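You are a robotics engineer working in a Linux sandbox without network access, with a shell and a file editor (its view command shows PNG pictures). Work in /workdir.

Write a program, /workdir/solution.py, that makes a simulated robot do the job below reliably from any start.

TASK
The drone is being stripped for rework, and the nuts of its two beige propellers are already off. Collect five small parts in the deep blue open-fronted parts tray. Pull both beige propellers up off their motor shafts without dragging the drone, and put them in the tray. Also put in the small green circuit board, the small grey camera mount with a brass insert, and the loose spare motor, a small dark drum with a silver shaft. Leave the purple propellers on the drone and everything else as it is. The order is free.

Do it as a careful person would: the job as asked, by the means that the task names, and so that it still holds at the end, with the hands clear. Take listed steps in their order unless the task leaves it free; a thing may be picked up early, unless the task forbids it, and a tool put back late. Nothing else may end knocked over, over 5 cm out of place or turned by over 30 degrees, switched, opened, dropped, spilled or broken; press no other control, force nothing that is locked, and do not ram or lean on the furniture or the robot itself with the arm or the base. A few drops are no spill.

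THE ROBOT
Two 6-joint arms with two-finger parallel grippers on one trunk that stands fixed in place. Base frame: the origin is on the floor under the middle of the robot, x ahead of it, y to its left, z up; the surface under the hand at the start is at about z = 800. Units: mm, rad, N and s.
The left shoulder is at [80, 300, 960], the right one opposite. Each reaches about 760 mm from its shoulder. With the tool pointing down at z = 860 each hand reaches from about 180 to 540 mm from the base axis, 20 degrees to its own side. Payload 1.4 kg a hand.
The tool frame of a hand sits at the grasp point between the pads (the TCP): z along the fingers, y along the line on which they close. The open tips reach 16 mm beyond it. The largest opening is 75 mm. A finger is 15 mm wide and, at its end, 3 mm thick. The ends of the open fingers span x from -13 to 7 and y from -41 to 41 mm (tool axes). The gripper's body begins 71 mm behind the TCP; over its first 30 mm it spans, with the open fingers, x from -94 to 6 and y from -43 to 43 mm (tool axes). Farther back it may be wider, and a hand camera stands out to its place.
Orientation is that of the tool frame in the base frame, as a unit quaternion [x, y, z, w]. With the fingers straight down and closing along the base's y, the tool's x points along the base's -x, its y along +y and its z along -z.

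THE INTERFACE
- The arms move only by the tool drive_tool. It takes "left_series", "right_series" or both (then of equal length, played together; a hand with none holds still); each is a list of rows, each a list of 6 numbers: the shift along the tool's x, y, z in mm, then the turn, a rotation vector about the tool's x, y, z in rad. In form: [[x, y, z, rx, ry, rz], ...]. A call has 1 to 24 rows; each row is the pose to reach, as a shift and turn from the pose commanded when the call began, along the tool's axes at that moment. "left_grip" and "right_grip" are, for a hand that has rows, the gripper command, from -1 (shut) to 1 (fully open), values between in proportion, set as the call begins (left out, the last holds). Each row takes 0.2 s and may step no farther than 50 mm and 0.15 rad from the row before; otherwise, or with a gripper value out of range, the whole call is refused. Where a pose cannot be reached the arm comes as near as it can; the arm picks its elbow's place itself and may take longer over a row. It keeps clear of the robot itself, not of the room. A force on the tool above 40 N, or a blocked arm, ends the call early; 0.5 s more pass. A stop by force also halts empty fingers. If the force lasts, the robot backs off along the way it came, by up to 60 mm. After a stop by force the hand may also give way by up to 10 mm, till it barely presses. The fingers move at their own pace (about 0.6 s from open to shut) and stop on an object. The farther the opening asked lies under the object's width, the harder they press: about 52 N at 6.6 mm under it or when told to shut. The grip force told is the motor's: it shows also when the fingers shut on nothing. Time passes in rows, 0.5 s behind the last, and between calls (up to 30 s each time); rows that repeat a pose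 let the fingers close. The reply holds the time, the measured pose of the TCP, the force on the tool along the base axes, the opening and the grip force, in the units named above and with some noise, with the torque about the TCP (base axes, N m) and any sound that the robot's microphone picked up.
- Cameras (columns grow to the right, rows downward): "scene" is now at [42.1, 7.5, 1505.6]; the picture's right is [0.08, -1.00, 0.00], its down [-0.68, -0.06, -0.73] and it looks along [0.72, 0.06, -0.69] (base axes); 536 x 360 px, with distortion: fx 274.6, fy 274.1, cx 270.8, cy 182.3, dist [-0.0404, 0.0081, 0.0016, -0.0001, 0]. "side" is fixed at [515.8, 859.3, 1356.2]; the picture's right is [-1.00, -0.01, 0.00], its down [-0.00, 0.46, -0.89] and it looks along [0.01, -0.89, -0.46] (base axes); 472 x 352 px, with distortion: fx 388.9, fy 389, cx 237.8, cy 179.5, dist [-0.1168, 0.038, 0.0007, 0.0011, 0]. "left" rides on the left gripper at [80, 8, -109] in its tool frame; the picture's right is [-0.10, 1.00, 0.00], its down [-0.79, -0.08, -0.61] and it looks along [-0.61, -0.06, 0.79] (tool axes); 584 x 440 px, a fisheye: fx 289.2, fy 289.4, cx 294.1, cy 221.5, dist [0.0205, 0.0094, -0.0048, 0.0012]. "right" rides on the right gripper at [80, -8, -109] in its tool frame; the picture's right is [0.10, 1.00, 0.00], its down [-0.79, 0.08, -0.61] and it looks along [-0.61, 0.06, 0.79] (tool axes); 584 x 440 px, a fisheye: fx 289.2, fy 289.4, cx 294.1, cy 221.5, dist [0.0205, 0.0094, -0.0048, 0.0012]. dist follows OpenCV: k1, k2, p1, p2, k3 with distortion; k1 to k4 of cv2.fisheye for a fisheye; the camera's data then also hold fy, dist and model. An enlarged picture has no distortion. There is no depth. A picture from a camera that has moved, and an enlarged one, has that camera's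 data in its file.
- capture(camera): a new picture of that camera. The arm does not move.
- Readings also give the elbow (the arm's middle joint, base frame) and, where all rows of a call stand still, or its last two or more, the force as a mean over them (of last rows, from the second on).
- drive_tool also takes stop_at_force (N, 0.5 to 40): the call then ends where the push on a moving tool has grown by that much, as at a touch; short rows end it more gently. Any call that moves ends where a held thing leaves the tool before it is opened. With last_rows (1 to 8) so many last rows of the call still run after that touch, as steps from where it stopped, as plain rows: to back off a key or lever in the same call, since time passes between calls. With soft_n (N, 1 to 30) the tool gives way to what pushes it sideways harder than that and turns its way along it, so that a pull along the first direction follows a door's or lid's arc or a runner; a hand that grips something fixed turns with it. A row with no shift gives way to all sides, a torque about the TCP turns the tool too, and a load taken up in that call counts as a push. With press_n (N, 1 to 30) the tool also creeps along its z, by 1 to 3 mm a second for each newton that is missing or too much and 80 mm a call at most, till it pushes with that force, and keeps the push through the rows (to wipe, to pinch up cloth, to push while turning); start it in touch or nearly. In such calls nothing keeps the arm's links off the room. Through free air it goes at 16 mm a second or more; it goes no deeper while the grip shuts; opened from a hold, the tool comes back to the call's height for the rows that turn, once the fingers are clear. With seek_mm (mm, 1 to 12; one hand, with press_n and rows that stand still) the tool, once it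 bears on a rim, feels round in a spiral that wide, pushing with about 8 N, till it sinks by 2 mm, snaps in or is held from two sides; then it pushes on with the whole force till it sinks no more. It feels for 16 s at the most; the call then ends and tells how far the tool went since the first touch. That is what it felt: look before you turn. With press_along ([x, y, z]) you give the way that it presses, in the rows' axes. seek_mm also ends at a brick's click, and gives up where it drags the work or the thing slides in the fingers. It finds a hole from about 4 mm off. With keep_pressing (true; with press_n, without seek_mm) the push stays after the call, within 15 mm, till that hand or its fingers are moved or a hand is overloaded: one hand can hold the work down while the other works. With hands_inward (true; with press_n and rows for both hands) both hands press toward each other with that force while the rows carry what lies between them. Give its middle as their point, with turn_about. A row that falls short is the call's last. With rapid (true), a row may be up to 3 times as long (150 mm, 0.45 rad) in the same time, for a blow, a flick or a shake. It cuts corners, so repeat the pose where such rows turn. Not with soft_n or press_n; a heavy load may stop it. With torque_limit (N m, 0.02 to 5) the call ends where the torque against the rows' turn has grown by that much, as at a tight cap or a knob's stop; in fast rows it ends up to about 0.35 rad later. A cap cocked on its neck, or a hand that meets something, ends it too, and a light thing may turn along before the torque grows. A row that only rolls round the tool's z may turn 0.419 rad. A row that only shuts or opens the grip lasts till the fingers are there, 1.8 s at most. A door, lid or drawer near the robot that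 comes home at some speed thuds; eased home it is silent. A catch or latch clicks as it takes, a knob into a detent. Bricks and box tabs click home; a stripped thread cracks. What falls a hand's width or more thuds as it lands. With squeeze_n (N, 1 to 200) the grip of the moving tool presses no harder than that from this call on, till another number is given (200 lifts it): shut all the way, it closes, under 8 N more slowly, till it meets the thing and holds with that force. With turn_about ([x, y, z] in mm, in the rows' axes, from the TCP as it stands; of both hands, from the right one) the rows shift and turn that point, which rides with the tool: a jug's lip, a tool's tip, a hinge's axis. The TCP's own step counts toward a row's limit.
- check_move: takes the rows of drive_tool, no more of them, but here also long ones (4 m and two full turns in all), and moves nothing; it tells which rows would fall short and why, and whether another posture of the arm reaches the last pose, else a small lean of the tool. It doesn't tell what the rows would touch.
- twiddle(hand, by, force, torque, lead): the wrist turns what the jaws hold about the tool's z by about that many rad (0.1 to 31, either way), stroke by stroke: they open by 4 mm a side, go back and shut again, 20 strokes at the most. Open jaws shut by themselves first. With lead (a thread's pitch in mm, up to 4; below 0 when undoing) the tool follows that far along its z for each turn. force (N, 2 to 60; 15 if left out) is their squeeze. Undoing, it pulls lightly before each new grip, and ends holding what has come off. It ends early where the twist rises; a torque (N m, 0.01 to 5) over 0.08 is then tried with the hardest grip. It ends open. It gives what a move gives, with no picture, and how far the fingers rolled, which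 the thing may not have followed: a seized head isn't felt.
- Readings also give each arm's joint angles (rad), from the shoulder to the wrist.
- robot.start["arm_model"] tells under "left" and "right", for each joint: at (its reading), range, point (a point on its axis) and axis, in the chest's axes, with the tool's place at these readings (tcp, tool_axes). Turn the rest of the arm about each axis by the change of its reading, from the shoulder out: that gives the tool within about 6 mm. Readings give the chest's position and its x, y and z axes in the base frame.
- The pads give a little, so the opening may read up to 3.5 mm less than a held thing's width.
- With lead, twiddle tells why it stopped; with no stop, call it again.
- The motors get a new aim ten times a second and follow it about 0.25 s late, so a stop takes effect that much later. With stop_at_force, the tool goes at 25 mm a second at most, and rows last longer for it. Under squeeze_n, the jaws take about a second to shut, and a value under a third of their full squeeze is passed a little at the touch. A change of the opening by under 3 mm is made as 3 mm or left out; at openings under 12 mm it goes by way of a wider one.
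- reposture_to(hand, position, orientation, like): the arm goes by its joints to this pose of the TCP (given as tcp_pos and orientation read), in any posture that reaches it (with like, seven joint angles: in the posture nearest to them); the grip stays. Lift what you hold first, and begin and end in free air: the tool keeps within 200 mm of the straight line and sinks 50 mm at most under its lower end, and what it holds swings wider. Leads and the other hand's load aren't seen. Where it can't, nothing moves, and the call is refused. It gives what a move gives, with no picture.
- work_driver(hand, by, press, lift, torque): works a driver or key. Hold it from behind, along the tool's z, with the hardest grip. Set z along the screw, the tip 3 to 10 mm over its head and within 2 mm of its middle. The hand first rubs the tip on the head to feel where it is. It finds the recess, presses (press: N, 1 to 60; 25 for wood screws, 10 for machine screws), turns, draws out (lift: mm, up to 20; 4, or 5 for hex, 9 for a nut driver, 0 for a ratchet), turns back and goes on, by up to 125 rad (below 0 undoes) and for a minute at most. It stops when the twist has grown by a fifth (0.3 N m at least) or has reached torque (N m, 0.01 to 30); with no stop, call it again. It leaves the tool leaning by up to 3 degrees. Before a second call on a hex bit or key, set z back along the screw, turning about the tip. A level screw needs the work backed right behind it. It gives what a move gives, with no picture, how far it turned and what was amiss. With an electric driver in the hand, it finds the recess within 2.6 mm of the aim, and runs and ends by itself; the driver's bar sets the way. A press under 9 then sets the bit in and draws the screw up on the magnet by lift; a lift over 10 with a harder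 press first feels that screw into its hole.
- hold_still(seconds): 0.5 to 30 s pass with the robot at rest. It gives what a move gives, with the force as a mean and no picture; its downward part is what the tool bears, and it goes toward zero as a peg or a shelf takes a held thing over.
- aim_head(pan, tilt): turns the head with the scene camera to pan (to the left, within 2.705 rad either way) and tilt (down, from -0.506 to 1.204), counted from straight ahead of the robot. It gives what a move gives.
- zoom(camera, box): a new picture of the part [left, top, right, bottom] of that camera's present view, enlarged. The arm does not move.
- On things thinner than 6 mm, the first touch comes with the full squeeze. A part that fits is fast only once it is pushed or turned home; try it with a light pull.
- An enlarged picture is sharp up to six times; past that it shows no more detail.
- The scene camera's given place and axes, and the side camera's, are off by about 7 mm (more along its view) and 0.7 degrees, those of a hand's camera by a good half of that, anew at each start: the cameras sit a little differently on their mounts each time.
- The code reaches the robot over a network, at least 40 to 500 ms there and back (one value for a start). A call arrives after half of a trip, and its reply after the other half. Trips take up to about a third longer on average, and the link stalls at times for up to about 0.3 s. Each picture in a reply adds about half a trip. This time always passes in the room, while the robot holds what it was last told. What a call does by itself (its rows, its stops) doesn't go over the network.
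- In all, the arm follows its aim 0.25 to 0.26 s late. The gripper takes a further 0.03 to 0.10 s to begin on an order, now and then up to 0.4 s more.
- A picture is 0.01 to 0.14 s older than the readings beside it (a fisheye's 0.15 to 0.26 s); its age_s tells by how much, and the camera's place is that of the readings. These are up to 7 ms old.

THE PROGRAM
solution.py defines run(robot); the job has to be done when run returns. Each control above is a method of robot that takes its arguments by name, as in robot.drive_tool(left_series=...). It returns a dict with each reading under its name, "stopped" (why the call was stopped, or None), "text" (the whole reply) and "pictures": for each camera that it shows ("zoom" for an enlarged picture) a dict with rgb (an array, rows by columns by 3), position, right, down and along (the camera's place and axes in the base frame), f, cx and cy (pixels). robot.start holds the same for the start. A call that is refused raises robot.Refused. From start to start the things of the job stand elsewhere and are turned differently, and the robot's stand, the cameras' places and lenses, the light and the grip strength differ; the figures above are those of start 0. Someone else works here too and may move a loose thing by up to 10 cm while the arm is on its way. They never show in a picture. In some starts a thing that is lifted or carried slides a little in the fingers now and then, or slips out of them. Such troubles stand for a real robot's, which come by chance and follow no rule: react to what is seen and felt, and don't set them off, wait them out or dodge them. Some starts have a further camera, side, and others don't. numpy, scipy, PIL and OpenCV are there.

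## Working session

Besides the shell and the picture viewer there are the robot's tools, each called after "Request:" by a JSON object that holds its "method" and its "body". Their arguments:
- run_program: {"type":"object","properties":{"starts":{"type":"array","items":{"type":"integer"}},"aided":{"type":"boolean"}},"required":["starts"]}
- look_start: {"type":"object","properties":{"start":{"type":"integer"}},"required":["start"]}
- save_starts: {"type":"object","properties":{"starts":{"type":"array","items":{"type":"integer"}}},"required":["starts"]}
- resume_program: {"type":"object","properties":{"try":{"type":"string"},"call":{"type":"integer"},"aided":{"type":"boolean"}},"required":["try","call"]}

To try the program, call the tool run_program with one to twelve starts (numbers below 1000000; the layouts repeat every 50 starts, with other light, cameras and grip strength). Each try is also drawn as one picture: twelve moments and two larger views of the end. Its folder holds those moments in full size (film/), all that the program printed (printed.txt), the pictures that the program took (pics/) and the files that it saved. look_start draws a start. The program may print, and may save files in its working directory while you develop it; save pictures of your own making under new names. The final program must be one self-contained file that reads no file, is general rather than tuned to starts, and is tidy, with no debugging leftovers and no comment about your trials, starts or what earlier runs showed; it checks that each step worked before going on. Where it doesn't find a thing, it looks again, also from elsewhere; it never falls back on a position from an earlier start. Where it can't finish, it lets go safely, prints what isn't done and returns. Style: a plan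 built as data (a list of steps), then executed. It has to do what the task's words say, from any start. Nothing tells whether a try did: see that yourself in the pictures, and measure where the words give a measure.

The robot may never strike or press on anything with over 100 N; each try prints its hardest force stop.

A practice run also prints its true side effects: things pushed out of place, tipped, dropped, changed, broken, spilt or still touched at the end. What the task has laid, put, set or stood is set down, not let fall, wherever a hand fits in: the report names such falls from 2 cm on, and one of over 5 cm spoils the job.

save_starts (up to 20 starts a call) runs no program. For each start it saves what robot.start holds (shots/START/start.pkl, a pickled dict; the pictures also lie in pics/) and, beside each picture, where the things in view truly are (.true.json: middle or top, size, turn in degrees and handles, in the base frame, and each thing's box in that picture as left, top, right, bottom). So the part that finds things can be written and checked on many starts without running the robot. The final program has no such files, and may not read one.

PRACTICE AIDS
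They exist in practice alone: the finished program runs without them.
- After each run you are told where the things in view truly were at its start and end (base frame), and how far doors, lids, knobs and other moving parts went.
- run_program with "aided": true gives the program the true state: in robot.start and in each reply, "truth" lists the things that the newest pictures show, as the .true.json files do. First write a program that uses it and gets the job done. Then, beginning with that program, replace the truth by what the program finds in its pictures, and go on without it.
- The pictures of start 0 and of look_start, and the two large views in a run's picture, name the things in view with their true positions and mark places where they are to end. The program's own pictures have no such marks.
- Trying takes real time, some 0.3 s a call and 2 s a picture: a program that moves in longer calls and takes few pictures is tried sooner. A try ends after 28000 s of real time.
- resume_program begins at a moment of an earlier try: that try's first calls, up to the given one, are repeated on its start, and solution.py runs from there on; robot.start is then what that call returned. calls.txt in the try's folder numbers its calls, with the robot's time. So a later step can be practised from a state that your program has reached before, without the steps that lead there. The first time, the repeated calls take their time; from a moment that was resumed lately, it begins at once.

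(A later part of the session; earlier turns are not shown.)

```bash
cd /workdir; cat src/40_room.py src/50_grasp.py
```

```text
# ---------------------------------------------------------------- keeping clear of things

FOREARM_EDGES = np.array([(x - 60.0, y, z, 22.0) for x in (-26, 26) for y in (-26, 26) for z in range(0, 220, 24)])


def spaced(low, high, gap=14.0):
    return np.linspace(low, high, int(np.ceil((high - low) / gap)) + 1)


@functools.lru_cache(maxsize=None)
def hand_shape(opening, sign):
    """Balls (x, y, z, radius) in the tool's frame: the fingers' ends, and the rest of the hand."""
    sections = ((16, -5, 2), (8, -13, 3.5), (0, -20, 5), (-12, -31, 7.5),
                (-28, -45, 14), (-42, -62, 20), (-55, -97, 28), (-71, -97, 32))
    fingers = np.array([(x, side * (opening / 2 + out), z, 0.0) for z, back, thick in sections for side in (-1, 1)
                        for x in spaced(back, 7) for out in (0, thick)])
    body = [(x, y, z, 0) for z in (-75, -95) for x in spaced(-97, 7) for y in spaced(-45, 45) if abs(y) == 45 or x in (-97, 7)]
    body += [(-85, y, -102, 12) for y in (-10, 10)] + [(-44, 0, z, 30) for z in (-115, -145)]
    body += [(x, 0.1 * sign * x, -122, 9) for x in range(-6, 80, 12)] + [(85, 8 * sign, -117, 19)]
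    ends = fingers[:, 2] > -20
    return fingers[ends], np.vstack([fingers[~ends], body])


def as_balls(points):
    return np.c_[points, np.zeros(len(points))]


def carried(pose, balls):
    return np.c_[pose.carry(balls[:, :3]), balls[:, 3]]


def gap_between(balls, others):
    """For each ball, the gap to the nearest of the others."""
    return (cdist(balls[:, :3], others[:, :3]) - others[:, 3]).min(1) - balls[:, 3]


def arm_shape(arm, read):
    """Balls round the square forearm and the wrist."""
    q = arm.joints(read) + arm.errors[:6]
    _, points, axes = arm.links(q)
    forearm = Pose(points[2], turn(q[0] * UP) @ turn([0, q[1] + q[2], 0]))
    wrist = np.c_[[points[3], points[4], points[4] - 60 * axes[4]], [40.0, 37.0, 37.0]]
    return np.vstack([carried(forearm, FOREARM_EDGES), wrist]) + np.r_[arm.errors[6:9], 0]


def whole_arm(arm, read, opening):
    """Balls that the other arm keeps clear of."""
    hand = np.vstack(hand_shape(round(opening), arm.sign))
    return np.vstack([carried(arm.as_true(read), hand[::-2]), arm_shape(arm, read)]) + [0, 0, 0, 8]


def box(frame, x_range, y_range, top):
    """An upright box, given along a thing's axes."""
    middle = frame.pose.carry([np.mean(x_range), np.mean(y_range), 0])
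    return [middle[0], middle[1], frame.yaw, np.ptp(x_range) / 2, np.ptp(y_range) / 2, top]


def tray_boxes(tray):
    x, y, rim = TRAY_LENGTH / 2, TRAY_WIDTH / 2, BENCH + TRAY_HEIGHT
    sides = [box(tray, along, np.multiply(across, side), rim) for side in (-1, 1)
             for along, across in (((-x, x), (y - 3, y + 2)), ((x - 5, x), (y - 11, y)))]
    return sides + [box(tray, (-x, 20 - x), (-y, y), rim), box(tray, (x - 10, x), (-y, y), BENCH + TRAY_FRONT + 3)]


def drone_boxes(drone):
    """The drone, its mat and the cluttered back of the bench; the origin is midway between the front motors."""
    motors = [box(drone, (-14, 14), (y - 14, y + 14), BENCH + 54) for y in (-MOTOR_SPACING / 2, MOTOR_SPACING / 2)]
    return motors + [box(drone, x, y, BENCH + top) for x, y, top in (
        ((-90, 400), (-900, 900), 12), ((-28, 200), (-115, 115), 26), ((-15, 200), (-20, 20), 60),
        ((10, 200), (-25, 25), 102), ((70, 210), (-160, 160), 58), ((-10, 400), (240, 900), 85),
        ((-90, 400), (440, 900), 50), ((-90, 400), (-900, -320), 85))]


class Room:
    """Upright boxes, and the balls of the other arm, that an arm keeps clear of."""

    def __init__(self, boxes=(), balls=None, trunk=True):
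        self.boxes = np.array([[0, 0, 0, 185, 420, BENCH + 100]] * trunk + list(boxes), float)
        self.balls = balls

    def gaps(self, balls):
        x, y, yaw, half_x, half_y, top = self.boxes.T[:, :, None]
        dx, dy = balls[:, 0] - x, balls[:, 1] - y
        out = np.array([abs(dx * np.cos(yaw) + dy * np.sin(yaw)) - half_x,
                        abs(dy * np.cos(yaw) - dx * np.sin(yaw)) - half_y, balls[:, 2] - top])
        gaps = (np.linalg.norm(np.maximum(out, 0), axis=0) + np.minimum(out.max(0), 0)).min(0)
        if self.balls is not None:
            return np.minimum(gaps - balls[:, 3], gap_between(balls, self.balls))
        return gaps - balls[:, 3]

    def in_sight(self, eye, points):
        lines = points + (eye - points) * np.linspace(0.1, 1, 50)[:, None, None]
        return self.gaps(as_balls(lines.reshape(-1, 3))).min() > 2

    def clearance(self, arm, read, opening, load=None):
        """Room round the whole arm. Only the fingers' ends and the load may touch the bench."""
        pose = arm.as_true(read)
        ends, rest = hand_shape(round(opening), arm.sign)
        low = carried(pose, ends if load is None else np.vstack([ends, load]))
        high = np.vstack([carried(pose, rest), arm_shape(arm, read)])
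        return min(self.gaps(np.vstack([low, high])).min(), (high[:, 2] - high[:, 3]).min() - BENCH)


def reachable(arm, pose, most=rad(30), slack=0.0):
    """The read pose for this pose, leaned outward as little as brings it within reach; or None."""
    axis = np.cross(unit((pose.p - arm.root) * [1, 1, 0]), UP)
    read = arm.as_read(pose)
    for lean in np.arange(0, most + 1e-6, rad(1.5)):
        leaned = read.nudged(np.r_[0, 0, 0, axis * lean])
        if arm.slack(leaned) > slack:
            return leaned
    return None


def free_way(arm, start, goal, room, opening, load=None):
    """Read poses from one read pose to another, arched over whatever is in the way; or None."""
    first, last = np.clip(arm.joints(start), JOINT_LOW, JOINT_HIGH), arm.joints(goal)
    ends = hand_shape(round(opening), arm.sign)[0]
    low = ends if load is None else np.vstack([ends, load])

    def clearance(read):
        return min(room.clearance(arm, read, opening, load), arm.as_true(read).carry(low[:, :3])[:, 2].min() - BENCH)

    t = np.linspace(0, 1, 41)
    wanted = np.minimum(30, np.minimum(clearance(start) - 4 + 80 * t, clearance(goal) - 4 + 80 * (1 - t)))
    best, least = None, 15.0
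    for arch, wait in itertools.product((0, 0.1, 0.2, 0.32, 0.45, 0.6), (0, 0.2)):
        progress = np.clip((t - wait) / (1 - 2 * wait), 0, 1)
        path = first + (last - first) * progress[:, None]
        path[:, 1] -= arch * np.minimum(1, 5 * np.minimum(t, 1 - t))
        reads = [arm.links(q)[0] for q in path]
        lack = (wanted - list(map(clearance, reads)))[1:].max()
        if lack < least:
            best, least = reads, lack
        if lack <= 0:
            break
    return best and thinned(start, best)


# ---------------------------------------------------------------- choosing grips and places

@dataclass
class Part:
    """A kind of part: its finder and least score, its shape as points, its grips as (point, heading, width),
    and the hand's leans in degrees, the best first."""
    find: object
    least: float
    period: float
    shape: np.ndarray
    grips: list
    grip_height: float
    spares: tuple = (30, 18)
    squeeze: float = 30.0
    width_tolerance: float = 7.0
    aim_tolerance: float = 5.0
    to_front: float = 0.1
    leans: tuple = (0, -14, -7, 7, 14, 21, 28, 35, 42)


def slab(length, width, low, high):
    return np.array([(x, y, z) for x in spaced(-length / 2, length / 2, 8) for y in spaced(-width / 2, width / 2, 8)
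                     for z in (low, high)])


def drum(radius, low, high):
    return np.vstack([r * RING[::3] + z * UP for r in (radius / 2, radius) for z in (low, high)])


QUARTERS, CENTRE = np.arange(4) * np.pi / 2, np.zeros(3)
BLADES = np.vstack([(slab(56, 12, 1.5, 5.5) + [37, 0, 0]) @ turn(a * UP).T for a in THIRDS])
PARTS = {
    "board": Part(find_boards, 0.0, np.pi / 2, slab(36, 36, 0, 3), [(CENTRE, a, 36.0) for a in QUARTERS], 3.0, to_front=-0.05),
    "mount": Part(find_mounts, 0.7, np.pi, np.vstack([slab(44, 32, 0, 4), drum(6, 4, 15)]),
                  [(CENTRE, a, width) for a, width in zip(QUARTERS, (32.0, 44.0) * 2)], 4.0),
    "motor": Part(find_motors, 0.9, 1e-9, np.vstack([drum(DRUM_RADIUS, 0, DRUM_HEIGHT), drum(2.5, DRUM_HEIGHT, 33)]),
                  [(CENTRE, a, 28.0) for a in rad(np.arange(0, 360, 15))], DRUM_HEIGHT, squeeze=45.0),
    "propeller": Part(find_propellers, 0.0, 2 * np.pi / 3, np.vstack([drum(6.5, 0, HUB_HEIGHT), BLADES]),
                      [(0.5 * heading(a), a, 13.0) for a in THIRDS], 5.0,
                      spares=(62, 50), squeeze=20.0, width_tolerance=2.6, aim_tolerance=2.5, to_front=0.0, leans=(35, 28, 42)),
}
PAD = np.array([(x, 0.0, z) for z in np.arange(16.0, -8, -1) for x in np.arange(z - 21, 7.1)])
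HOVER, RELEASE, BLADE_OPENING, BLADE_APPROACH = 90.0, 14.0, 20.0, 23.0


@dataclass
class Grip:
    """The hand's pose on a thing, the thing's width there, and the opening to come and go with."""
    pose: Pose
    width: float
    opening: float
    score: float


class Held:
    """A thing in a hand: its pose, shape (load) and own up (level) in the hand's frame."""

    def __init__(self, kind, pose, width, by_blade=False):
        self.kind, self.pose, self.width, self.by_blade = kind, pose, width, by_blade
        self.load, self.level = as_balls(pose.carry(PARTS[kind].shape)), pose.R[:, 2]

    def laid(self, pose):
        """How the thing lies, at the bench's level, once the hand has let it go at this pose."""
        rest = pose @ self.pose
        return Thing(self.kind, np.r_[rest.p[:2], BENCH], rest.yaw)


def outline_box(thing):
    shape = PARTS[thing.kind].shape
    low, high = shape.min(0), shape.max(0)
    return box(thing, (low[0], high[0]), (low[1], high[1]), thing.p[2] + high[2])


def column(arm, pose, heights):
    """Read poses straight above a pose, leaned where the reach asks for it; or None."""
    reads = [reachable(arm, pose.shifted(UP * height)) for height in heights]
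    return None if any(read is None for read in reads) else reads


def top_grip(arm, thing, room):
    """The best grip from above with the fingertips on the bench; or None."""
    part, best = PARTS[thing.kind], None
    for (point, angle, width), lean in itertools.product(part.grips, rad(part.leans)):
        R = tool_axes(thing.yaw + angle, lean)
        pad = PAD @ R.T
        tip = pad[:, 2].min()
        middle = pad[pad[:, 2] < tip + part.grip_height].mean(0)
        pose = Pose(thing.pose.carry(point) - [middle[0], middle[1], tip], R)
        slack = arm.slack(arm.as_read(pose))
        reads = column(arm, pose, (0, 30, 60, HOVER)) if slack > 0.1 else None
        if not reads:
            continue
        seen = room.in_sight((arm.as_true(reads[-1]) @ arm.camera).p, thing.p + 20 * RING[::6])
        for spare in part.spares:
            gap = min(room.clearance(arm, read, width + spare) for read in reads)
            score = (min(gap, 16) + spare / 6 - 20 * abs(lean - rad(part.leans[0])) + 20 * min(slack, 0.4) - width / 6
                     + 8 * seen - arm.doubt(pose))
            if gap > 3 and (best is None or score > best.score):
                best = Grip(pose, width, width + spare, score)
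    return best


def on_blade(point, angle, pitch, sweep, flip, sign):
    """The hand's pose on the two faces of a blade with this heading and pitch, coming from its high edge."""
    y, z = flip * UP, np.array([-np.sin(sweep), -sign * np.cos(sweep), 0])
    R = turn(angle * UP) @ turn([sign * pitch, 0, 0]) @ np.array([np.cross(y, z), y, z]).T
    return Pose(point + UP * HUB_HEIGHT / 2 - R @ [-1, 0, 5], R)


def blade_grip(arm, propeller, room, drone):
    """The hand's pose to take a mounted propeller by a blade's faces, and its pose on that blade once it is off; or None.

    Where room is short, the fingers may lie a little askew of the blade.
    """
    def cost(radius, askew, steeper, sweep):
        return 0.4 * (42 - radius) + 25 * abs(askew) + 40 * abs(steeper) + 6 * abs(sweep)

    best, best_score = None, -np.inf
    options = itertools.product((42, 35), rad([0, -10 * arm.sign]), rad([0, -6, 6]), rad(np.arange(-37.5, 46, 7.5)))
    for radius, askew, steeper, sweep in sorted(options, key=lambda option: cost(*option)):
        if best_score > 20 - cost(radius, askew, steeper, sweep):
            break
        for angle, flip in itertools.product(THIRDS, (1, -1)):
            point = radius * heading(angle)
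            pose = propeller.pose @ on_blade(point + 1.5 * UP, angle + askew, BLADE_PITCH + steeper, sweep, flip, arm.sign)
            if arm.slack(pose) < -0.2:
                continue
            back = -BLADE_APPROACH * pose.R[:, 2]
            reads = [arm.as_read(pose.shifted(shift)) for shift in (0, back, 30 * UP, back + 40 * UP)]
            slack = min(map(arm.slack, reads))
            if slack > 0.02 and min(drone.clearance(arm, read, BLADE_OPENING) for read in reads) > 0:
                gap = min(room.clearance(arm, read, BLADE_OPENING) for read in reads)
                score = min(gap, 16) + 20 * min(slack, 0.2) - cost(radius, askew, steeper, sweep) - arm.doubt(pose)
                if gap > -8 and score > best_score:
                    best = pose, on_blade(point, angle, BLADE_PITCH, sweep - arm.sign * askew, flip, arm.sign)
                    best_score = score
    return best


class Heap:
    """The heights of what lies in the tray, over the tray's own x and y."""

    CELL = 2.0

    def __init__(self):
        self.heights = np.full((161, 161), TRAY_FLOOR, np.float32)

    def _cells(self, points):
        cells = np.clip(np.round(points[..., :2] / self.CELL).astype(int) + 80, 0, 160)
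        return cells[..., 0], cells[..., 1]

    def under(self, points):
        return self.heights[self._cells(points)]

    def add(self, thing):
        points = thing.pose.carry(PARTS[thing.kind].shape) - BENCH * UP
        points[:, 2] += np.median(self.under(points))
        tops = np.zeros_like(self.heights)
        np.maximum.at(tops, self._cells(points), points[:, 2])
        self.heights = np.maximum(self.heights, cv2.dilate(tops, disc(3)))


def tray_place(arm, held, tray, heap, room):
    """Where in the tray to let a part go, as the hand's pose in the tray's frame; or None.

    The tall parts go to the front end, which leaves the rest of the floor to the flat ones.
    """
    load, opening = held.load[:, :3], held.width + RELEASE
    all_spots = level_grid((-96, 97), (-48, 49), 0, 8.0).reshape(-1, 1, 3)
    walls = Room(tray_boxes(Thing("tray", UP * BENCH)), trunk=False)
    ends, rest = hand_shape(round(opening), arm.sign)
    balls, options = np.vstack([held.load, ends, rest]), []
    for half, yaw, lean, side in itertools.product((0, np.pi), rad([-14, 0, 14]), rad(np.arange(-24, 37, 12)), rad([-14, 0, 14])):
        R = tool_axes(half + yaw, lean, side)
        tilt = np.arccos(min((R @ held.level)[2], 1))
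        if tilt > rad(32) or arm.slack(tray.pose @ Pose(20 * UP, R)) < -0.3:
            continue
        rough = carried(Pose(np.array([0, 0, BENCH + 40]), R), balls[::9])
        spots = all_spots[walls.gaps((rough + np.pad(all_spots, ((0, 0), (0, 0), (0, 1)))).reshape(-1, 4)).reshape(-1, len(rough)).min(1) > 2]
        points = balls[:, :3] @ R.T + spots
        low = points[:, :len(load) + len(ends)]
        lift = (heap.under(low) - low[..., 2]).max(1)
        points[..., 2] += lift[:, None]
        middle = points[:, :len(load)].mean(1)
        fall = middle[:, 2] - TRAY_FLOOR - np.mean(load @ held.level - (load @ held.level).min())
        flat = np.c_[points.reshape(-1, 3) + UP * BENCH, np.tile(balls[:, 3], len(spots))]
        gap = walls.gaps(flat).reshape(-1, len(balls)).min(1)
        score = np.minimum(gap, 13) - 0.5 * fall - 4 * abs(side) - 12 * tilt ** 2 + PARTS[held.kind].to_front * middle[:, 0]
        options += [(score[i], gap[i], Pose(spots[i, 0] + UP * lift[i], R)) for i in np.flatnonzero(gap > 7)]
    for _, gap, place in sorted(options, key=lambda option: -option[0]):
        pose = tray.pose @ place
        reads = column(arm, pose, np.arange(0, TRAY_HEIGHT + 30, 12)) if arm.slack(arm.as_read(pose)) > 0.05 else None
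        if reads and all(room.clearance(arm, read, opening, held.load) > min(gap, 13) - 3 for read in reads):
            return place
    return None


def press_pose(arm, seat, room, drone):
    """Shut fingertips on a bare motor's top, just before its shaft, coming as steeply as the reach allows; or None."""
    best, best_score = None, -np.inf
    for pitch, swing, roll in itertools.product(rad(np.arange(45, 19, -5)), rad([0, -15, 15]), (np.pi / 2, -np.pi / 2)):
        toward = np.arctan2(*(seat - arm.root)[1::-1]) + swing
        R = tool_axes(toward, np.pi / 2 - pitch) @ turn(roll * UP)
        pose = Pose(seat - 8 * heading(toward) + 1.5 * UP - R @ [1, 0, 16], R)
        reads = [arm.as_read(pose.shifted(UP * height)) for height in (-15, 30, 0)]
        if min(map(arm.slack, reads)) > 0.03 and drone.clearance(arm, reads[1], 0) > 8:
            gap = min(room.clearance(arm, read, 0) for read in reads[1:])
            score = min(gap, 28) + 30 * pitch - 12 * abs(swing)
            if gap > 0 and score > best_score:
                best, best_score = pose, score
    return best


def bench_places(arm, held, spots, room):
    """For each spot that has one, the hand's best pose to set a load down there, about as level as it was."""
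    middle, ends = held.load[:, :3].mean(0), hand_shape(round(held.width), arm.sign)[0]
    level = Rotation.align_vectors([UP], [held.level])[0].as_matrix()
    steeper = np.cross(level[:, 2], -UP)
    steeper = steeper / max(np.linalg.norm(steeper), 0.1)
    for spot in spots:
        best = None
        for yaw, tilt in itertools.product(rad(np.arange(0, 360, 15)), rad([0, 8, 13, 18])):
            R = turn(yaw * UP) @ turn(steeper * tilt) @ level
            lowest = (np.vstack([held.load, ends])[:, :3] @ R[2]).min()
            pose = Pose(np.r_[(spot - R @ middle)[:2], BENCH - lowest], R)
            reads = [arm.as_read(pose.shifted(shift)) for shift in (0, 60 * UP, -30 * R[:, 2])]
            slack = min(map(arm.slack, reads))
            if slack > 0.05:
                gap = min(room.clearance(arm, read, held.width + 14, held.load) for read in reads)
                score = min(gap, 16) - 30 * tilt + 10 * min(slack, 0.4)
                if gap > 9 and (best is None or score > best[0]):
                    best = score, pose
        if best:
            yield best[1]
```

```bash
cd /workdir; cat src/60_job.py
```

```text
# ---------------------------------------------------------------- what is known, and getting about

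PARKED = {"left": [0.7, -0.4, 1.55, 0.5, 0.5, 0.0], "right": [0.0, -0.4, 1.55, 0.5, -0.25, 0.0]}
HEAD_AIMS = ((0.12, 0.95), (0.0, 0.88), (0.25, 1.0))
WANTED = {"mount": 1, "motor": 1, "board": 1, "propeller": 2}
EMPTY = 0.2


class Job:
    def __init__(self, robot):
        self.robot = robot
        self.left, self.right = self.arms = Arm(robot, "left"), Arm(robot, "right")
        self.left.partner, self.right.partner = self.right, self.left
        self.first_views = [arm.own_view(robot.start["pictures"][arm.side]) for arm in self.arms]
        self.head = self.map = self.tray = self.drone = self.blue = None
        self.mappings, self.tray_doubts = 0, 0
        self.mounted, self.loosened, self.resisted = {}, set(), set()
        self.loose, self.unseen, self.held, self.slipped = [], [], {}, {}
        self.heap, self.placed = Heap(), collections.Counter()

    def room(self, arm, without=None, drone=True):
        boxes = [outline_box(thing) for thing in self.loose + list(self.mounted.values()) if thing is not without]
        boxes += (tray_boxes(self.tray) if self.tray else []) + (drone_boxes(self.drone) if self.drone and drone else [])
        return Room(boxes, whole_arm(arm.partner, arm.partner.read_pose(), arm.partner.opening()))

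    def stowed(self, kind):
        """How many parts of a kind were put in the tray and have not been seen outside it since."""
        outside = self.loose + list(self.mounted.values()) + list(self.held.values())
        return min(self.placed[kind], WANTED[kind] - sum(thing.kind == kind for thing in outside))

    def seat(self, side):
        """Where the propeller on that side rests on its motor."""
        return self.drone.pose.carry([0, getattr(self, side).sign * MOTOR_SPACING / 2, 0])

    def in_tray(self, points, margin=0.0):
        """Whether any of the points is over the tray."""
        return (abs(self.tray.pose.local(points)[..., :2]) < np.array([TRAY_LENGTH, TRAY_WIDTH]) / 2 + margin).all(-1).any()

    def check_held(self, arm):
        held = self.held.get(arm.side)
        if held and arm.opening() < EMPTY:
            del self.held[arm.side]
            self.slipped[held.kind] = arm.pose().p
            raise Trouble(f"the {held.kind} slipped from the fingers")

    # -- moving

    def way(self, arm, goal, opening=None):
        """Read poses through free air to a read pose; a load that is low down is first lifted straight up."""
        held, pose = self.held.get(arm.side), arm.pose()
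        heights = [height for height in (8, 25, 55, 90) if held and pose.p[2] + height < BENCH + 115]
        lift = column(arm, pose, heights) or []
        way = goal and free_way(arm, ([arm.commanded] + lift)[-1], goal, self.room(arm),
                                max(arm.opening(), opening or 0), held and held.load)
        if not way:
            raise Trouble(f"no free way for the {arm.side} arm")
        return [row for a, b in zip([arm.commanded] + lift, lift) for row in a.line_to(b)] + way

    def travel(self, arm, goal, opening=None):
        way = self.way(arm, goal, opening)
        arm.drive(way + way[-1:] * 2, opening)
        self.check_held(arm)

    def rise(self, arm):
        """Straight up, to above the tray's rim."""
        pose = arm.pose()
        heights = np.arange(15, BENCH + TRAY_HEIGHT + 70 - pose.p[2], 15)
        reads = [read for read in (reachable(arm, pose.shifted(UP * height), rad(45)) for height in heights) if read]
        if reads:
            arm.drive(thinned(arm.commanded, reads))

    def fold(self, arm):
        goal = arm.links(PARKED[arm.side])[0]
        if np.linalg.norm(arm.commanded.p - goal.p) > 15:
            self.travel(arm, goal)

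    def park(self, arm):
        """Fold an arm out of the way; where the other one bars it, that one goes first."""
        try:
            self.fold(arm)
        except Trouble:
            self.fold(arm.partner)
            self.fold(arm)

    # -- looking

    def look(self, arm):
        """A hand camera's picture, which also tells where the hand truly is."""
        held = self.held.get(arm.side)
        view = arm.look(held and held.load)
        fix = self.map.locate(view, 28 if arm.located else 45)
        if fix:
            p0 = arm.pose()  # dev
            arm.correct(fix)
            dbg("fix", arm.side, p0.twist_to(arm.pose()) * [1, 1, 1, 57, 57, 57], len(fix.rays))  # dev
        else:  # dev
            dbg("nofix", arm.side)  # dev
        return view.placed(arm.pose() @ arm.camera)

    def parts_in(self, view, area, kind):
        """Parts of a kind that lie on the bench before the drone."""
        part = PARTS[kind]
        found = [thing for thing in part.find(view, area)
                 if thing.score > part.least and not self.in_tray(thing.p) and self.drone.pose.local(thing.p)[0] < -40]
        mounts = [thing for thing in self.loose if thing.kind == "mount" and kind == "motor"]
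        return [thing for thing in found if all(np.linalg.norm(thing.p - mount.p) > 28 for mount in mounts)]

    def look_for(self, arm, thing):
        """The thing as a hand's camera sees it now. Missing it is trouble, unless the head has since seen it there again."""
        view = self.look(arm)
        seen = min(self.parts_in(view, around(thing.p, 160), thing.kind), key=lambda t: np.linalg.norm(t.p - thing.p), default=None)
        dbg("seen", thing.kind, seen and (seen.p - thing.p, round(np.degrees(wrap(seen.yaw - thing.yaw, PARTS[thing.kind].period))), round(float(seen.score), 2)))  # dev
        if seen:
            return replace(seen, yaw=thing.yaw + wrap(seen.yaw - thing.yaw, PARTS[thing.kind].period))
        if any(np.linalg.norm(place - thing.p) < 12 for place in self.unseen):
            return thing
        if not self.room(arm, thing).in_sight(view.pose.p, thing.p + 20 * RING[::6]):
            return thing
        self.unseen.append(thing.p)
        raise Trouble(f"the {thing.kind} is not where it was")

    def survey(self):
        """With both arms out of the way, find the tray, the drone's propellers and the loose parts."""
        for arm in self.arms:
            self.park(arm)
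        self.take_stock(self.head.survey())

    def take_stock(self, view):
        tray = find_tray(view)
        if not tray:
            raise Trouble("the tray is not to be seen")
        self.tray, self.blue = tray, cv2.dilate(tray_colour(self.head.wide.rgb), disc(3)) > 0
        if self.loosened:
            self.mounted = {side: thing for side in ("left", "right")
                            for thing in find_propellers(view, around(self.seat(side), 70), MOUNTED_LEVEL)
                            if np.linalg.norm(thing.p - self.seat(side)) < 14}
        else:
            self.mounted = dict(zip(("left", "right"), front_propellers(view)))
            self.drone = drone_at(self.mounted["left"].p, self.mounted["right"].p)
        self.loose = []
        for kind in WANTED:
            self.loose += self.parts_in(view, WORK_AREA, kind)
        dbg("survey", self.tray.p, np.degrees(self.tray.yaw).round(), round(self.tray.score, 2), *[(t.kind, t.p, round(np.degrees(t.yaw)), round(float(t.score), 2)) for t in self.loose + list(self.mounted.values())])  # dev

    def tray_moved(self):
        """Whether the head camera sees the tray's blue beside where the last survey had it."""
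        view = self.head.capture()
        near = cv2.dilate(tray_outline(view, self.tray), disc(30)) > 0
        beside = (tray_colour(view.rgb) > 0) & near & ~self.blue
        dbg("blue beside", cv2.morphologyEx(beside.astype(np.uint8), cv2.MORPH_OPEN, disc(1)).sum())  # dev
        return cv2.morphologyEx(beside.astype(np.uint8), cv2.MORPH_OPEN, disc(1)).sum() > 70


def front_propellers(view):
    """The left and the right one of two beige propellers that stand a motor spacing apart."""
    found = find_propellers(view, ((480, 880), (-420, 320)), MOUNTED_LEVEL)
    pairs = [(a, b) for a, b in itertools.permutations(found, 2) if abs(a.p[1] - b.p[1] - MOTOR_SPACING) < 20
             and abs(np.linalg.norm(a.p - b.p) - MOTOR_SPACING) < 14]
    if not pairs:
        raise Trouble("the drone's beige propellers are not to be seen")
    return min(pairs, key=lambda pair: pair[0].p[0] + pair[1].p[0])


def drone_at(left, right):
    x, y, _ = left - right
    return Thing("drone", (left + right) / 2, np.arctan2(y, x) - np.pi / 2)


def get_bearings(job):
    """Raise the arms, seat the cameras, map the bench and find the things."""
    for arm in job.arms:
        job.rise(arm)
        job.park(arm)
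        arm.calibrate_camera()
        dbg("camera", arm.camera.p)  # dev
    job.head = Head(job.robot, *HEAD_AIMS[job.mappings % len(HEAD_AIMS)])
    job.mappings += 1
    view = job.head.survey()
    rough = BenchMap(view)
    fixes = [fix for fix in (rough.locate(first, 40) for first in job.first_views) if fix]
    hubs = np.array([propeller.p + UP * HUB_HEIGHT / 2 for propeller in front_propellers(view)])
    job.head.mend(true_seat(view.pose, fixes, hubs, MOTOR_SPACING))
    view = view.placed(view.pose.nudged(job.head.twist))
    dbg("seat", len(fixes), job.head.twist * [1, 1, 1, 57, 57, 57])  # dev
    job.take_stock(view)
    job.map = BenchMap(view)


def recover(job):
    """Get both hands clear, keeping what they hold, and take a fresh look."""
    for arm in job.arms:
        with contextlib.suppress(Trouble):
            job.check_held(arm)
        job.rise(arm)
    if job.map:
        job.survey()


def search(job, kind):
    """Look along the bench with the hands' cameras, which see behind what hides a part from the head."""
    for y in (150, 330, 510, -50, -250):
        arm = job.left if y > 0 else job.right
        job.park(arm.partner)
        spot = np.array([job.drone.p[0] - 280, y, BENCH + TRAY_HEIGHT + 50])
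        with contextlib.suppress(Trouble):
            job.travel(arm, reachable(arm, Pose(spot, tool_axes(np.arctan2(*(spot - arm.root)[1::-1])))), FULL_OPENING)
            found = job.parts_in(job.look(arm), around(spot + [80, 0, 0], 240), kind)
            if found:
                job.loose += found
                return
```

```bash
cd /workdir; cat src/70_skills.py src/80_plan.py; cat dev/log.py dev/build.sh dev/show.sh
```

```text
# ---------------------------------------------------------------- handling parts

def stays(thing, seen):
    """Take in a new sighting; tells whether it is close to the one before."""
    close = np.linalg.norm(seen.p - thing.p) < 10 and abs(seen.yaw - thing.yaw) < rad(10)
    thing.p, thing.yaw = seen.p, seen.yaw
    return close


def approach(job, arm, thing):
    """Bring the open hand close over a loose thing, following it if it is moved; gives the grip."""
    for _ in range(4):
        grip = top_grip(arm, thing, job.room(arm, thing))
        if not grip:
            raise Trouble(f"the {arm.side} hand has no way to the {thing.kind}")
        hold = thing.pose.inverse() @ grip.pose
        dbg("grip", thing.kind, arm.side, "lean", round(np.degrees(np.arccos(-grip.pose.R[2, 2]))), grip.width, grip.opening, round(grip.score))  # dev
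        job.travel(arm, reachable(arm, grip.pose.shifted(HOVER * UP)), grip.opening)
        if stays(thing, job.look_for(arm, thing)):
            pose = thing.pose @ hold
            arm.glide(column(arm, pose, [65, 42]))
            if stays(thing, job.look_for(arm, thing)):
                return replace(grip, pose=thing.pose @ hold)
            arm.glide(column(arm, pose, [HOVER]))
    raise Trouble(f"the {thing.kind} does not stay put")


def grasp(job, arm, thing, grip):
    """Lower the open hand round a loose thing and shut it."""
    part, pose = PARTS[thing.kind], grip.pose
    for _ in range(3):
        arm.glide(column(arm, pose, [26, 14]), 8.0)
        arm.lean_on(pose, 7)
        dbg("lean", pose.local(arm.pose().p))  # dev
        arm.relax()
        miss = pose.local(arm.pose().p)
        dbg("down", miss, T(arm, thing.kind))  # dev
        if np.hypot(miss[0], miss[1] / 2) < part.aim_tolerance:
            break
    else:
        arm.mishaps.append(pose)
        raise Trouble(f"the fingers do not come down round the {thing.kind}")
    width = arm.grip(0, part.squeeze, 8)
    dbg("shut", width, pose.local(arm.pose().p), T(arm, thing.kind))  # dev
    if abs(width - grip.width) > part.width_tolerance:
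        arm.grip(grip.opening)
        arm.mishaps.append(pose)
        raise Trouble(f"the fingers missed the {thing.kind}")
    job.loose = [other for other in job.loose if other is not thing]
    job.held[arm.side] = Held(thing.kind, pose.inverse() @ thing.pose, width)
    job.slipped.pop(thing.kind, None)


def tray_spot(job, held):
    place = tray_place(job.left, held, job.tray, job.heap, job.room(job.left))
    if not place:
        raise Trouble("no room for the hand in the tray")
    return place


def put_in_tray(job, place):
    """Carry what the left hand holds up to the tray, see that the tray is still there, and set it down inside."""
    arm, held, pose = job.left, job.held["left"], job.tray.pose @ place
    above = TRAY_HEIGHT + 30
    way = job.way(arm, reachable(arm, pose.shifted(above * UP)))
    outside = list(itertools.takewhile(
        lambda read: read.p[2] < BENCH + 60 or not job.in_tray(arm.as_true(read).carry(held.pose.p), 30), way[:-1]))
    dbg("tray", place.p, "tilt", np.degrees(np.arccos(min(1, (place.R @ held.level)[2]))).round(), "rows", len(outside), len(way), "t", arm.reply["clock"])  # dev
    arm.drive(outside)
    job.check_held(arm)
    if job.tray_moved() and job.tray_doubts < 2:
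        job.tray_doubts += 1
        raise Trouble("the tray does not seem to be where it was")
    job.tray_doubts = 0
    arm.glide(way[len(outside):] + way[-1:] + (column(arm, pose, [130, 98, 66, 36]) or []), 38.0)
    dbg("in", pose.twist_to(arm.pose()) * [1, 1, 1, 57, 57, 57], arm.opening(), "t", arm.reply["clock"], T(arm, held.kind))  # dev
    arm.glide(column(arm, pose, [20, 10]))
    arm.lean_on(pose, 3)
    dbg("placed", pose.twist_to(arm.pose()) * [1, 1, 1, 57, 57, 57], arm.opening(), T(arm, held.kind))  # dev
    job.check_held(arm)
    arm.grip(held.width + RELEASE)
    del job.held["left"]
    job.heap.add(held.laid(place))
    job.placed[held.kind] += 1
    arm.glide(column(arm, pose, [25, 50, 85, 120, above]))
    dbg("out", T(arm, held.kind))  # dev
    job.look(arm)


def clear_spots(job, arm, radius):
    """Bare places on the bench, for a part of this radius, that the left hand reaches; the best first."""
    spots = level_grid(*WORK_AREA, BENCH, 10.0).reshape(-1, 3)
    reach, own_reach = (np.linalg.norm((spots - one.root)[:, :2], axis=1) for one in (job.left, arm))
    ahead = job.drone.pose.local(spots)[:, 0]
    things = Room([outline_box(thing) for thing in job.loose] + [box(job.tray, (-118, 118), (-75, 75), BENCH + TRAY_HEIGHT)])
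    spare = things.gaps(as_balls(spots)) - radius
    fit = (spare > 15) & (ahead > BENCH_EDGE + 15 + radius) & (ahead < -100 - radius) & (reach > 280) & (reach < 580) & (own_reach < 680)
    score = np.minimum(spare, 75) - np.maximum(reach - 480, 0) - 0.3 * abs(ahead + 230)
    return [spot.p for spot in distinct([Thing("spot", spots[i], score=score[i]) for i in np.flatnonzero(fit)], 28)[:40]]


def set_down(job, arm):
    """Lay what a hand holds on a clear part of the bench, so that the left hand can take it from above."""
    held = job.held[arm.side]
    job.park(arm.partner)
    spots = clear_spots(job, arm, np.linalg.norm(PARTS[held.kind].shape[:, :2], axis=1).max())
    still_things = Room(job.room(arm).boxes)
    poses = bench_places(arm, held, spots, job.room(arm))
    pose = next((pose for pose in poses if top_grip(job.left, held.laid(pose), still_things)), None)
    if not pose:
        raise Trouble(f"no room on the bench for the {held.kind}")
    dbg("set down at", pose.p, "pitch", np.degrees(np.arcsin(-pose.R[2, 2])).round(), "tilt", np.degrees(np.arccos(min(1, (pose.R @ held.level)[2]))).round())  # dev
    job.travel(arm, arm.as_read(pose.shifted(60 * UP)))
    job.look(arm)
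    arm.glide(column(arm, pose, [35]))
    arm.glide(column(arm, pose, [18, 8]))
    arm.lean_on(pose, 0)
    dbg("laid", pose.twist_to(arm.pose()) * [1, 1, 1, 57, 57, 57], arm.opening(), T(arm, held.kind))  # dev
    arm.grip(held.width + 12)
    del job.held[arm.side]
    back = pose.shifted(-32 * pose.R[:, 2])
    arm.glide([arm.as_read(back)], 6.0, touching=True)
    dbg("back", T(arm, held.kind))  # dev
    arm.glide(column(arm, back, [50]))


def on_bench(job, kind):
    return max((thing for thing in job.loose if thing.kind == kind), key=lambda thing: thing.score, default=None)


def collect(job, kind):
    """Get one more part of this kind into the tray, which only the left hand reaches."""
    left = job.left
    for side, held in list(job.held.items()):
        if side == "right" or held.by_blade or held.kind != kind:
            set_down(job, getattr(job, side))
            job.survey()
    if "left" in job.held:
        return put_in_tray(job, tray_spot(job, job.held["left"]))
    if kind == "propeller" and job.stowed(kind) + len(job.mounted) >= WANTED[kind]:
        raise Trouble("no propeller is off the drone")
    if not on_bench(job, kind):
        search(job, kind)
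    thing = on_bench(job, kind)
    if not thing and kind in job.slipped and job.in_tray(job.slipped.pop(kind), 40):
        job.placed[kind] += 1
    elif not thing:
        raise Trouble(f"the {kind} is not to be seen")
    elif top_grip(left, thing, job.room(left, thing)):
        job.park(job.right)
        grip = approach(job, left, thing)
        place = tray_spot(job, Held(kind, grip.pose.inverse() @ thing.pose, grip.width))
        grasp(job, left, thing, grip)
        put_in_tray(job, place)
    else:
        job.park(left)
        grasp(job, job.right, thing, approach(job, job.right, thing))


# ---------------------------------------------------------------- pulling a propeller

def drone_poses(job):
    """Each hand's pose on its propeller's blade or its bare motor, and its hold on the blade. The left one chooses first."""
    poses, holds, drone = {}, {}, Room(drone_boxes(job.drone))
    for arm in job.arms:
        propeller = job.mounted.get(arm.side)
        room = job.room(arm, propeller, drone=False)
        if poses:
            room.balls = np.vstack([whole_arm(job.left, read, BLADE_OPENING) for read in column(job.left, poses[job.left], [0, 60]) or []]
                                   + [room.balls])
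        if propeller:
            poses[arm], holds[arm] = blade_grip(arm, propeller, room, drone) or (None, None)
        else:
            poses[arm] = press_pose(arm, np.r_[job.seat(arm.side)[:2], BELL_LEVEL], room, drone)
        if not poses[arm]:
            raise Trouble(f"the {arm.side} hand has no way to the drone")
    return poses, holds


@contextlib.contextmanager
def blade_taken(job, arm, pose):
    """Grip the mounted propeller on this arm's side by a blade; afterwards let go, unless it has come off."""
    propeller = job.mounted[arm.side]  # dev
    dbg("blade", arm.side, pose.p - propeller.p, "pitch", np.degrees(np.arcsin(-pose.R[2, 2])).round(), "x", pose.R[:, 0], "gap", round(job.room(arm, propeller, False).clearance(arm, arm.as_read(pose), 20)))  # dev
    back = pose.shifted(-BLADE_APPROACH * pose.R[:, 2])
    job.travel(arm, reachable(arm, back.shifted(80 * UP)), BLADE_OPENING)
    job.look(arm)
    arm.glide(column(arm, back, [45, 20]))
    job.look(arm)
    if arm.settle(back) > 4.5:
        arm.mishaps.append(pose)
        raise Trouble(f"something keeps the {arm.side} hand from the blade")
    pops = arm.pops
    try:
        arm.glide([arm.as_read(pose)], 4.0, touching=True)
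        dbg("at", pose.twist_to(arm.pose()) * [1, 1, 1, 57, 57, 57], T(arm, "propeller"), T(arm, "drone"))  # dev
        width = arm.grip(0, 60, 7) if np.linalg.norm(arm.pose().p - pose.p) < 7 else 0
        dbg("shut", width, pose.twist_to(arm.pose()) * [1, 1, 1, 57, 57, 57], T(arm, "propeller"), T(arm, "drone"))  # dev
        if not EMPTY < width < 5:
            arm.mishaps.append(pose)
            raise Trouble(f"the {arm.side} fingers missed the blade")
        yield lambda: arm.pops > pops or arm.side in job.loosened
    finally:
        if arm.pops > pops:
            job.loosened.add(arm.side)
        if arm.side not in job.held:
            arm.glide([arm.read_pose().shifted(min(0, pose.p[2] - arm.pose().p[2]) * UP)], 4.0, touching=True)
            dbg("eased", pose.twist_to(arm.pose()) * [1, 1, 1, 57, 57, 57], T(arm, "propeller"), T(arm, "drone"))  # dev
            arm.grip(BLADE_OPENING)
            clear = back.shifted(-6 * pose.R[:, 2])
            arm.glide([arm.as_read(back), arm.as_read(clear.shifted(6 * UP))], 5.0, touching=True)
            arm.glide(column(arm, clear, [35, 80]))
            dbg("released", T(arm, "propeller"), T(arm, "drone"))  # dev


@contextlib.contextmanager
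def blade_held(job, arm, pose):
    """Hold the drone down by a blade of the propeller on this arm's side."""
    with blade_taken(job, arm, pose):
        arm.push_by(-16 * UP)
        yield


@contextlib.contextmanager
def motor_pressed(job, arm, pose):
    """Hold the drone down with shut fingertips on the bare motor on this arm's side."""
    job.travel(arm, reachable(arm, pose.shifted(80 * UP)), 0)
    job.look(arm)
    arm.glide(column(arm, pose, [55, 35]))
    job.look(arm)
    arm.glide(column(arm, pose, [22]))
    try:
        arm.lean_on(pose, 3)
        height = arm.pose().p[2] - pose.p[2]
        arm.lean_on(pose, 13 - height)
        dbg("pressed", round(height, 1), pose.twist_to(arm.pose()) * [1, 1, 1, 57, 57, 57], pose.R[:, 0], pose.R[:, 2])  # dev
        if arm.pose().p[2] - pose.p[2] < -10:
            raise Trouble(f"the {arm.side} fingers missed the bare motor")
        yield
    finally:
        arm.glide([arm.read_pose().shifted(8 * UP)], 4.0, touching=True)
        arm.glide(column(arm, pose, [35, 80]))
        dbg("released", T(arm, "drone"))  # dev


def work_off(job, arm, is_loose):
    """Lift the gripped propeller clear of its shaft, rocking it while it is tight."""
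    start = arm.pose()
    rock = rad(1.0) * unit(np.cross(start.R[:, 2], -UP))
    for count in range(24):
        rise = arm.pose().p[2] - start.p[2]
        if arm.opening() < EMPTY:
            raise Trouble("the blade slipped from the fingers")
        if rise > 28:
            return
        if not is_loose() and (count > 14 or rise > 12 and arm.side not in job.resisted):
            break
        step = 0.3 * arm.pose().twist_to(start)
        step[2] = 4.0
        if not is_loose():
            step[3:] = rock * (count < 10)
        arm.drive(arm.commanded.line_to(reachable(arm, arm.as_true(arm.commanded.nudged(step)), rad(2), -0.04) or arm.commanded, 2.5))
        dbg("lift", start.twist_to(arm.pose()) * [1, 1, 1, 57, 57, 57], arm.opening(), T(arm, "propeller"), T(arm, "drone"))  # dev
    job.resisted.add(arm.side)
    raise Trouble(f"the {arm.side} propeller does not come off")


def pull(job, side):
    """Pull a propeller up off its shaft while the other hand holds the drone down."""
    arm, other = getattr(job, side), getattr(job, side).partner
    for busy in list(job.held):
        set_down(job, getattr(job, busy))
    job.survey()
    if side not in job.mounted:
        raise Trouble(f"the {side} propeller is not to be seen")
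    poses, holds = drone_poses(job)
    pose = poses[arm]
    with (blade_held if other.side in job.mounted else motor_pressed)(job, other, poses[other]):
        dbg("holding", other.reply[other.side + "_force"], T(other, "drone"))  # dev
        with blade_taken(job, arm, pose) as is_loose:
            work_off(job, arm, is_loose)
            job.loosened.add(side)
            del job.mounted[side]
            job.held[side] = Held("propeller", holds[arm].inverse(), arm.opening(), by_blade=True)
            arm.glide(column(arm, pose, [60]))
    job.check_held(arm)


# ---------------------------------------------------------------- the plan

PATIENCE = 1500.0


@dataclass
class Step:
    name: str
    act: object
    done: object
    vital: bool = False


def make_plan(job):
    def stow(name, kind, count=1):
        return Step(f"put {name} in the tray", lambda: collect(job, kind), lambda: job.stowed(kind) >= count)

    def take_off(side):
        return Step(f"pull the {side} beige propeller off", lambda: pull(job, side),
                    lambda: side in job.loosened and side not in job.mounted)

    return [
        Step("find the tray and the drone", lambda: get_bearings(job), lambda: job.map is not None, vital=True),
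        stow("the spare motor", "motor"),
        stow("the camera mount", "mount"),
        stow("the circuit board", "board"),
        take_off("right"),
        stow("the first propeller", "propeller", 1),
        take_off("left"),
        stow("the second propeller", "propeller", 2),
    ]


def carry_out(job, step, tries=5):
    """Act till the step is done; after any trouble get clear and look again."""
    for _ in range(tries):
        if step.done() or job.left.reply["clock"] > PATIENCE:
            break
        dbg("STEP", step.name, job.left.reply["clock"])  # dev
        checkpoint(job)  # dev
        try:
            step.act()
        except Trouble as trouble:
            print(f"{step.name}: {trouble}")
            dbg("TROUBLE", trouble)  # dev
            with contextlib.suppress(Trouble):
                recover(job)
    return step.done()


def finish(job):
    """Lay down whatever is still held, and get both hands clear."""
    for arm in job.arms:
        with contextlib.suppress(Trouble):
            if arm.side in job.held:
                set_down(job, arm)
        with contextlib.suppress(Trouble):
            job.rise(arm)
            job.park(arm)


def run(robot):
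    job = Job(robot)
    job = resumed(job)  # dev
    plan = make_plan(job)
    for _ in range(3):
        for step in plan:
            if not carry_out(job, step) and step.vital:
                break
        with contextlib.suppress(Trouble):
            recover(job)
        if all(step.done() for step in plan):
            break
    finish(job)
    undone = [step.name for step in plan if not step.done()]
    print("Not done: " + "; ".join(undone) if undone else "All five parts are in the tray.")


# ---- development only
import pickle,time,traceback
np.set_printoptions(precision=1,suppress=True,linewidth=190)
_f=open("out.txt","w")
def dbg(*a): print('[%d]'%(len(_LOG)+_BASE[0]),*a,file=_f,flush=True)
_LOG=[];LIMIT=[900,45];_T0=time.time()
class Logged:
    def __init__(s,r): s._r=r;s.start=r.start;s.Refused=r.Refused
    def __getattr__(s,name):
        def f(**kw):
            if len(_LOG)>LIMIT[0] or time.time()-_T0>LIMIT[1]*60: raise SystemExit('dev limit')
            o=getattr(s._r,name)(**kw);_LOG.append((name,kw,o))
            if o.get('stopped'): dbg('STOPPED',o['stopped'])
            for l in o.get('text','').split('\n'):
                if not any(l.startswith(x) for x in('clock','left_','right_','chest','head pan','taken','left joints allow','right joints allow')) and 'times; it has' not in l: dbg('TEXT',l)
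            return o
        return f
_run=run
def run(robot):
    try: _run(Logged(robot))
    except SystemExit: dbg('DEV LIMIT')
    except Exception: dbg(traceback.format_exc());raise
    finally: pickle.dump((robot.start,_LOG),open('log.pkl','wb'))
_N={'board':'circuit board','mount':'printed camera mount','motor':'spare motor','propeller':'propeller','drone':'racing drone'}
def T(arm,kind):
    ts=[t for t in arm.reply.get('truth',[]) if t['name']==_N[kind]]
    if not ts: return ''
    t=min(ts,key=lambda t:np.linalg.norm(np.array(t['centre'])-arm.pose().p))
    return 'T%s'%str([*map(int,t['centre']),int(t['yaw']),int(t['tilt'])])
_OWN={'Job','Arm','Head','BenchMap','View','Pose','Thing','Held','Heap','Grip'}
def checkpoint(job,name=None):
    class P(pickle.Pickler):
        def persistent_id(s,o):
            if o is getattr(job,'first_views',0): return 'None_'
            if o is job.robot: return 'robot'
            if isinstance(o,type) and o.__name__ in _OWN: return o.__name__
    if job.map:
        with open(name or 'ck_%d.pkl'%(len(_LOG)+_BASE[0]),'wb') as f: P(f,2).dump(job)
_BASE=[0]
RESUME=None
def resumed(job): return restore(job.robot,RESUME) if RESUME else job
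def restore(robot,path):
    class U(pickle.Unpickler):
        def persistent_load(s,n): return robot if n=='robot' else None if n=='None_' else globals()[n]
    _BASE[0]=int(path[:-4].split('_')[-1])
    return U(open(path,'rb')).load()
#!/bin/bash
# build.sh [checkpoint [extra.py]]
cd /workdir; cat src/[1-8]*.py $2 dev/log.py > solution.py
[ -n "$1" ] && echo "RESUME='/workdir/$1'" >> solution.py
python3 -c "import ast;ast.parse(open('solution.py').read())"
#!/bin/bash
cd /workdir; R=${1:-$(ls -d runs/* | tail -1)}; sed 's/\.0\b//g;s/np.float[0-9]*//g;s/array//g;s/  */ /g;s/\[ /[/g;s/\. / /g;s/\.\]/]/g' $R/out.txt | cut -c1-${W:-190}
```

```bash
cd /workdir; ls runs | tail -15; cat dev/lib.py; grep -n "TROUBLE" runs/027*57*/out.txt | head
```

```text
026_start5
026_start6
026_start7
027_start50
027_start51
027_start52
027_start53
027_start54
027_start55
027_start56
027_start57
027_start66
027_start69
027_start75
027_start76
import glob,pickle,sys,json,time
_src=''.join(open(f).read() for f in sorted(glob.glob('/workdir/src/[1-8]*.py')))
exec(compile(_src,'allsrc','exec'))
open('/tmp/allsrc.py','w').write(_src)
np.set_printoptions(precision=1,suppress=True,linewidth=190)
def load(run): return pickle.load(open(run+'/log.pkl','rb'))
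def save(name,rgb): cv2.imwrite('/workdir/view/'+name,np.clip(rgb,0,255).astype(np.uint8)[...,::-1])
def truths(i):
    th={}
    for f in glob.glob(f'/workdir/shots/{i}/pics/000_*.true.json'):
        for t in json.load(open(f))['things']: th[(t['name'],tuple(t['centre']))]=t
    return [th[k] for k in sorted(th)]
class FakeRobot:
    def __init__(s,i): s.start=pickle.load(open(f'/workdir/shots/{i}/start.pkl','rb'))
def survey_of(run):
    d=pickle.load(open(run+'/survey.pkl','rb'));v=View.__new__(View);v.__dict__=d;v.pose=Pose(*d['pose']);return v
def montage(ims,cols,name='g.png',scale=1):
    H=max(i.shape[0] for i in ims);W=max(i.shape[1] for i in ims);t=[]
    for i in ims:
        c=np.zeros((H,W,3),np.uint8);c[:i.shape[0],:i.shape[1]]=np.clip(i,0,255) if i.ndim==3 else np.clip(i,0,255)[...,None];t.append(cv2.resize(c,None,fx=scale,fy=scale,interpolation=cv2.INTER_AREA if scale<1 else cv2.INTER_CUBIC))
    while len(t)%cols:t.append(np.zeros_like(t[0]))
    save(name,np.vstack([np.hstack(t[r:r+cols]) for r in range(0,len(t),cols)]))
def scatter(x,y,title='',c=None,W=330,H=260,yr=None,xr=None):
    im=np.full((H,W,3),255,np.uint8);x=np.asarray(x,float);y=np.asarray(y,float)
    xr=xr or (x.min(),x.max());yr=yr or tuple(np.percentile(y,[.5,99.5]))
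    X=lambda v:int(25+(v-xr[0])/(xr[1]-xr[0]+1e-12)*(W-35));Y=lambda v:int(H-15-(v-yr[0])/(yr[1]-yr[0]+1e-12)*(H-40))
    cv2.line(im,(X(0),0),(X(0),H),(200,200,200));cv2.line(im,(0,Y(0)),(W,Y(0)),(200,200,200))
    c=np.zeros(len(x)) if c is None else (np.asarray(c)-np.min(c))/(np.ptp(c)+1e-12)
    for a,b,k in zip(x,y,c): cv2.circle(im,(X(a),Y(b)),2,(int(255*k),0,int(255*(1-k))),-1)
    cv2.putText(im,f'{title} y {yr[0]:.3g}..{yr[1]:.3g} x {xr[0]:.2g}..{xr[1]:.2g}',(2,12),0,.38,(0,0,0));return im
5:[18] TROUBLE the tray is not to be seen
41:[53] TROUBLE the mount is not where it was
129:[146] TROUBLE the left arm cannot go that way
211:[253] TROUBLE the tray is not to be seen
```

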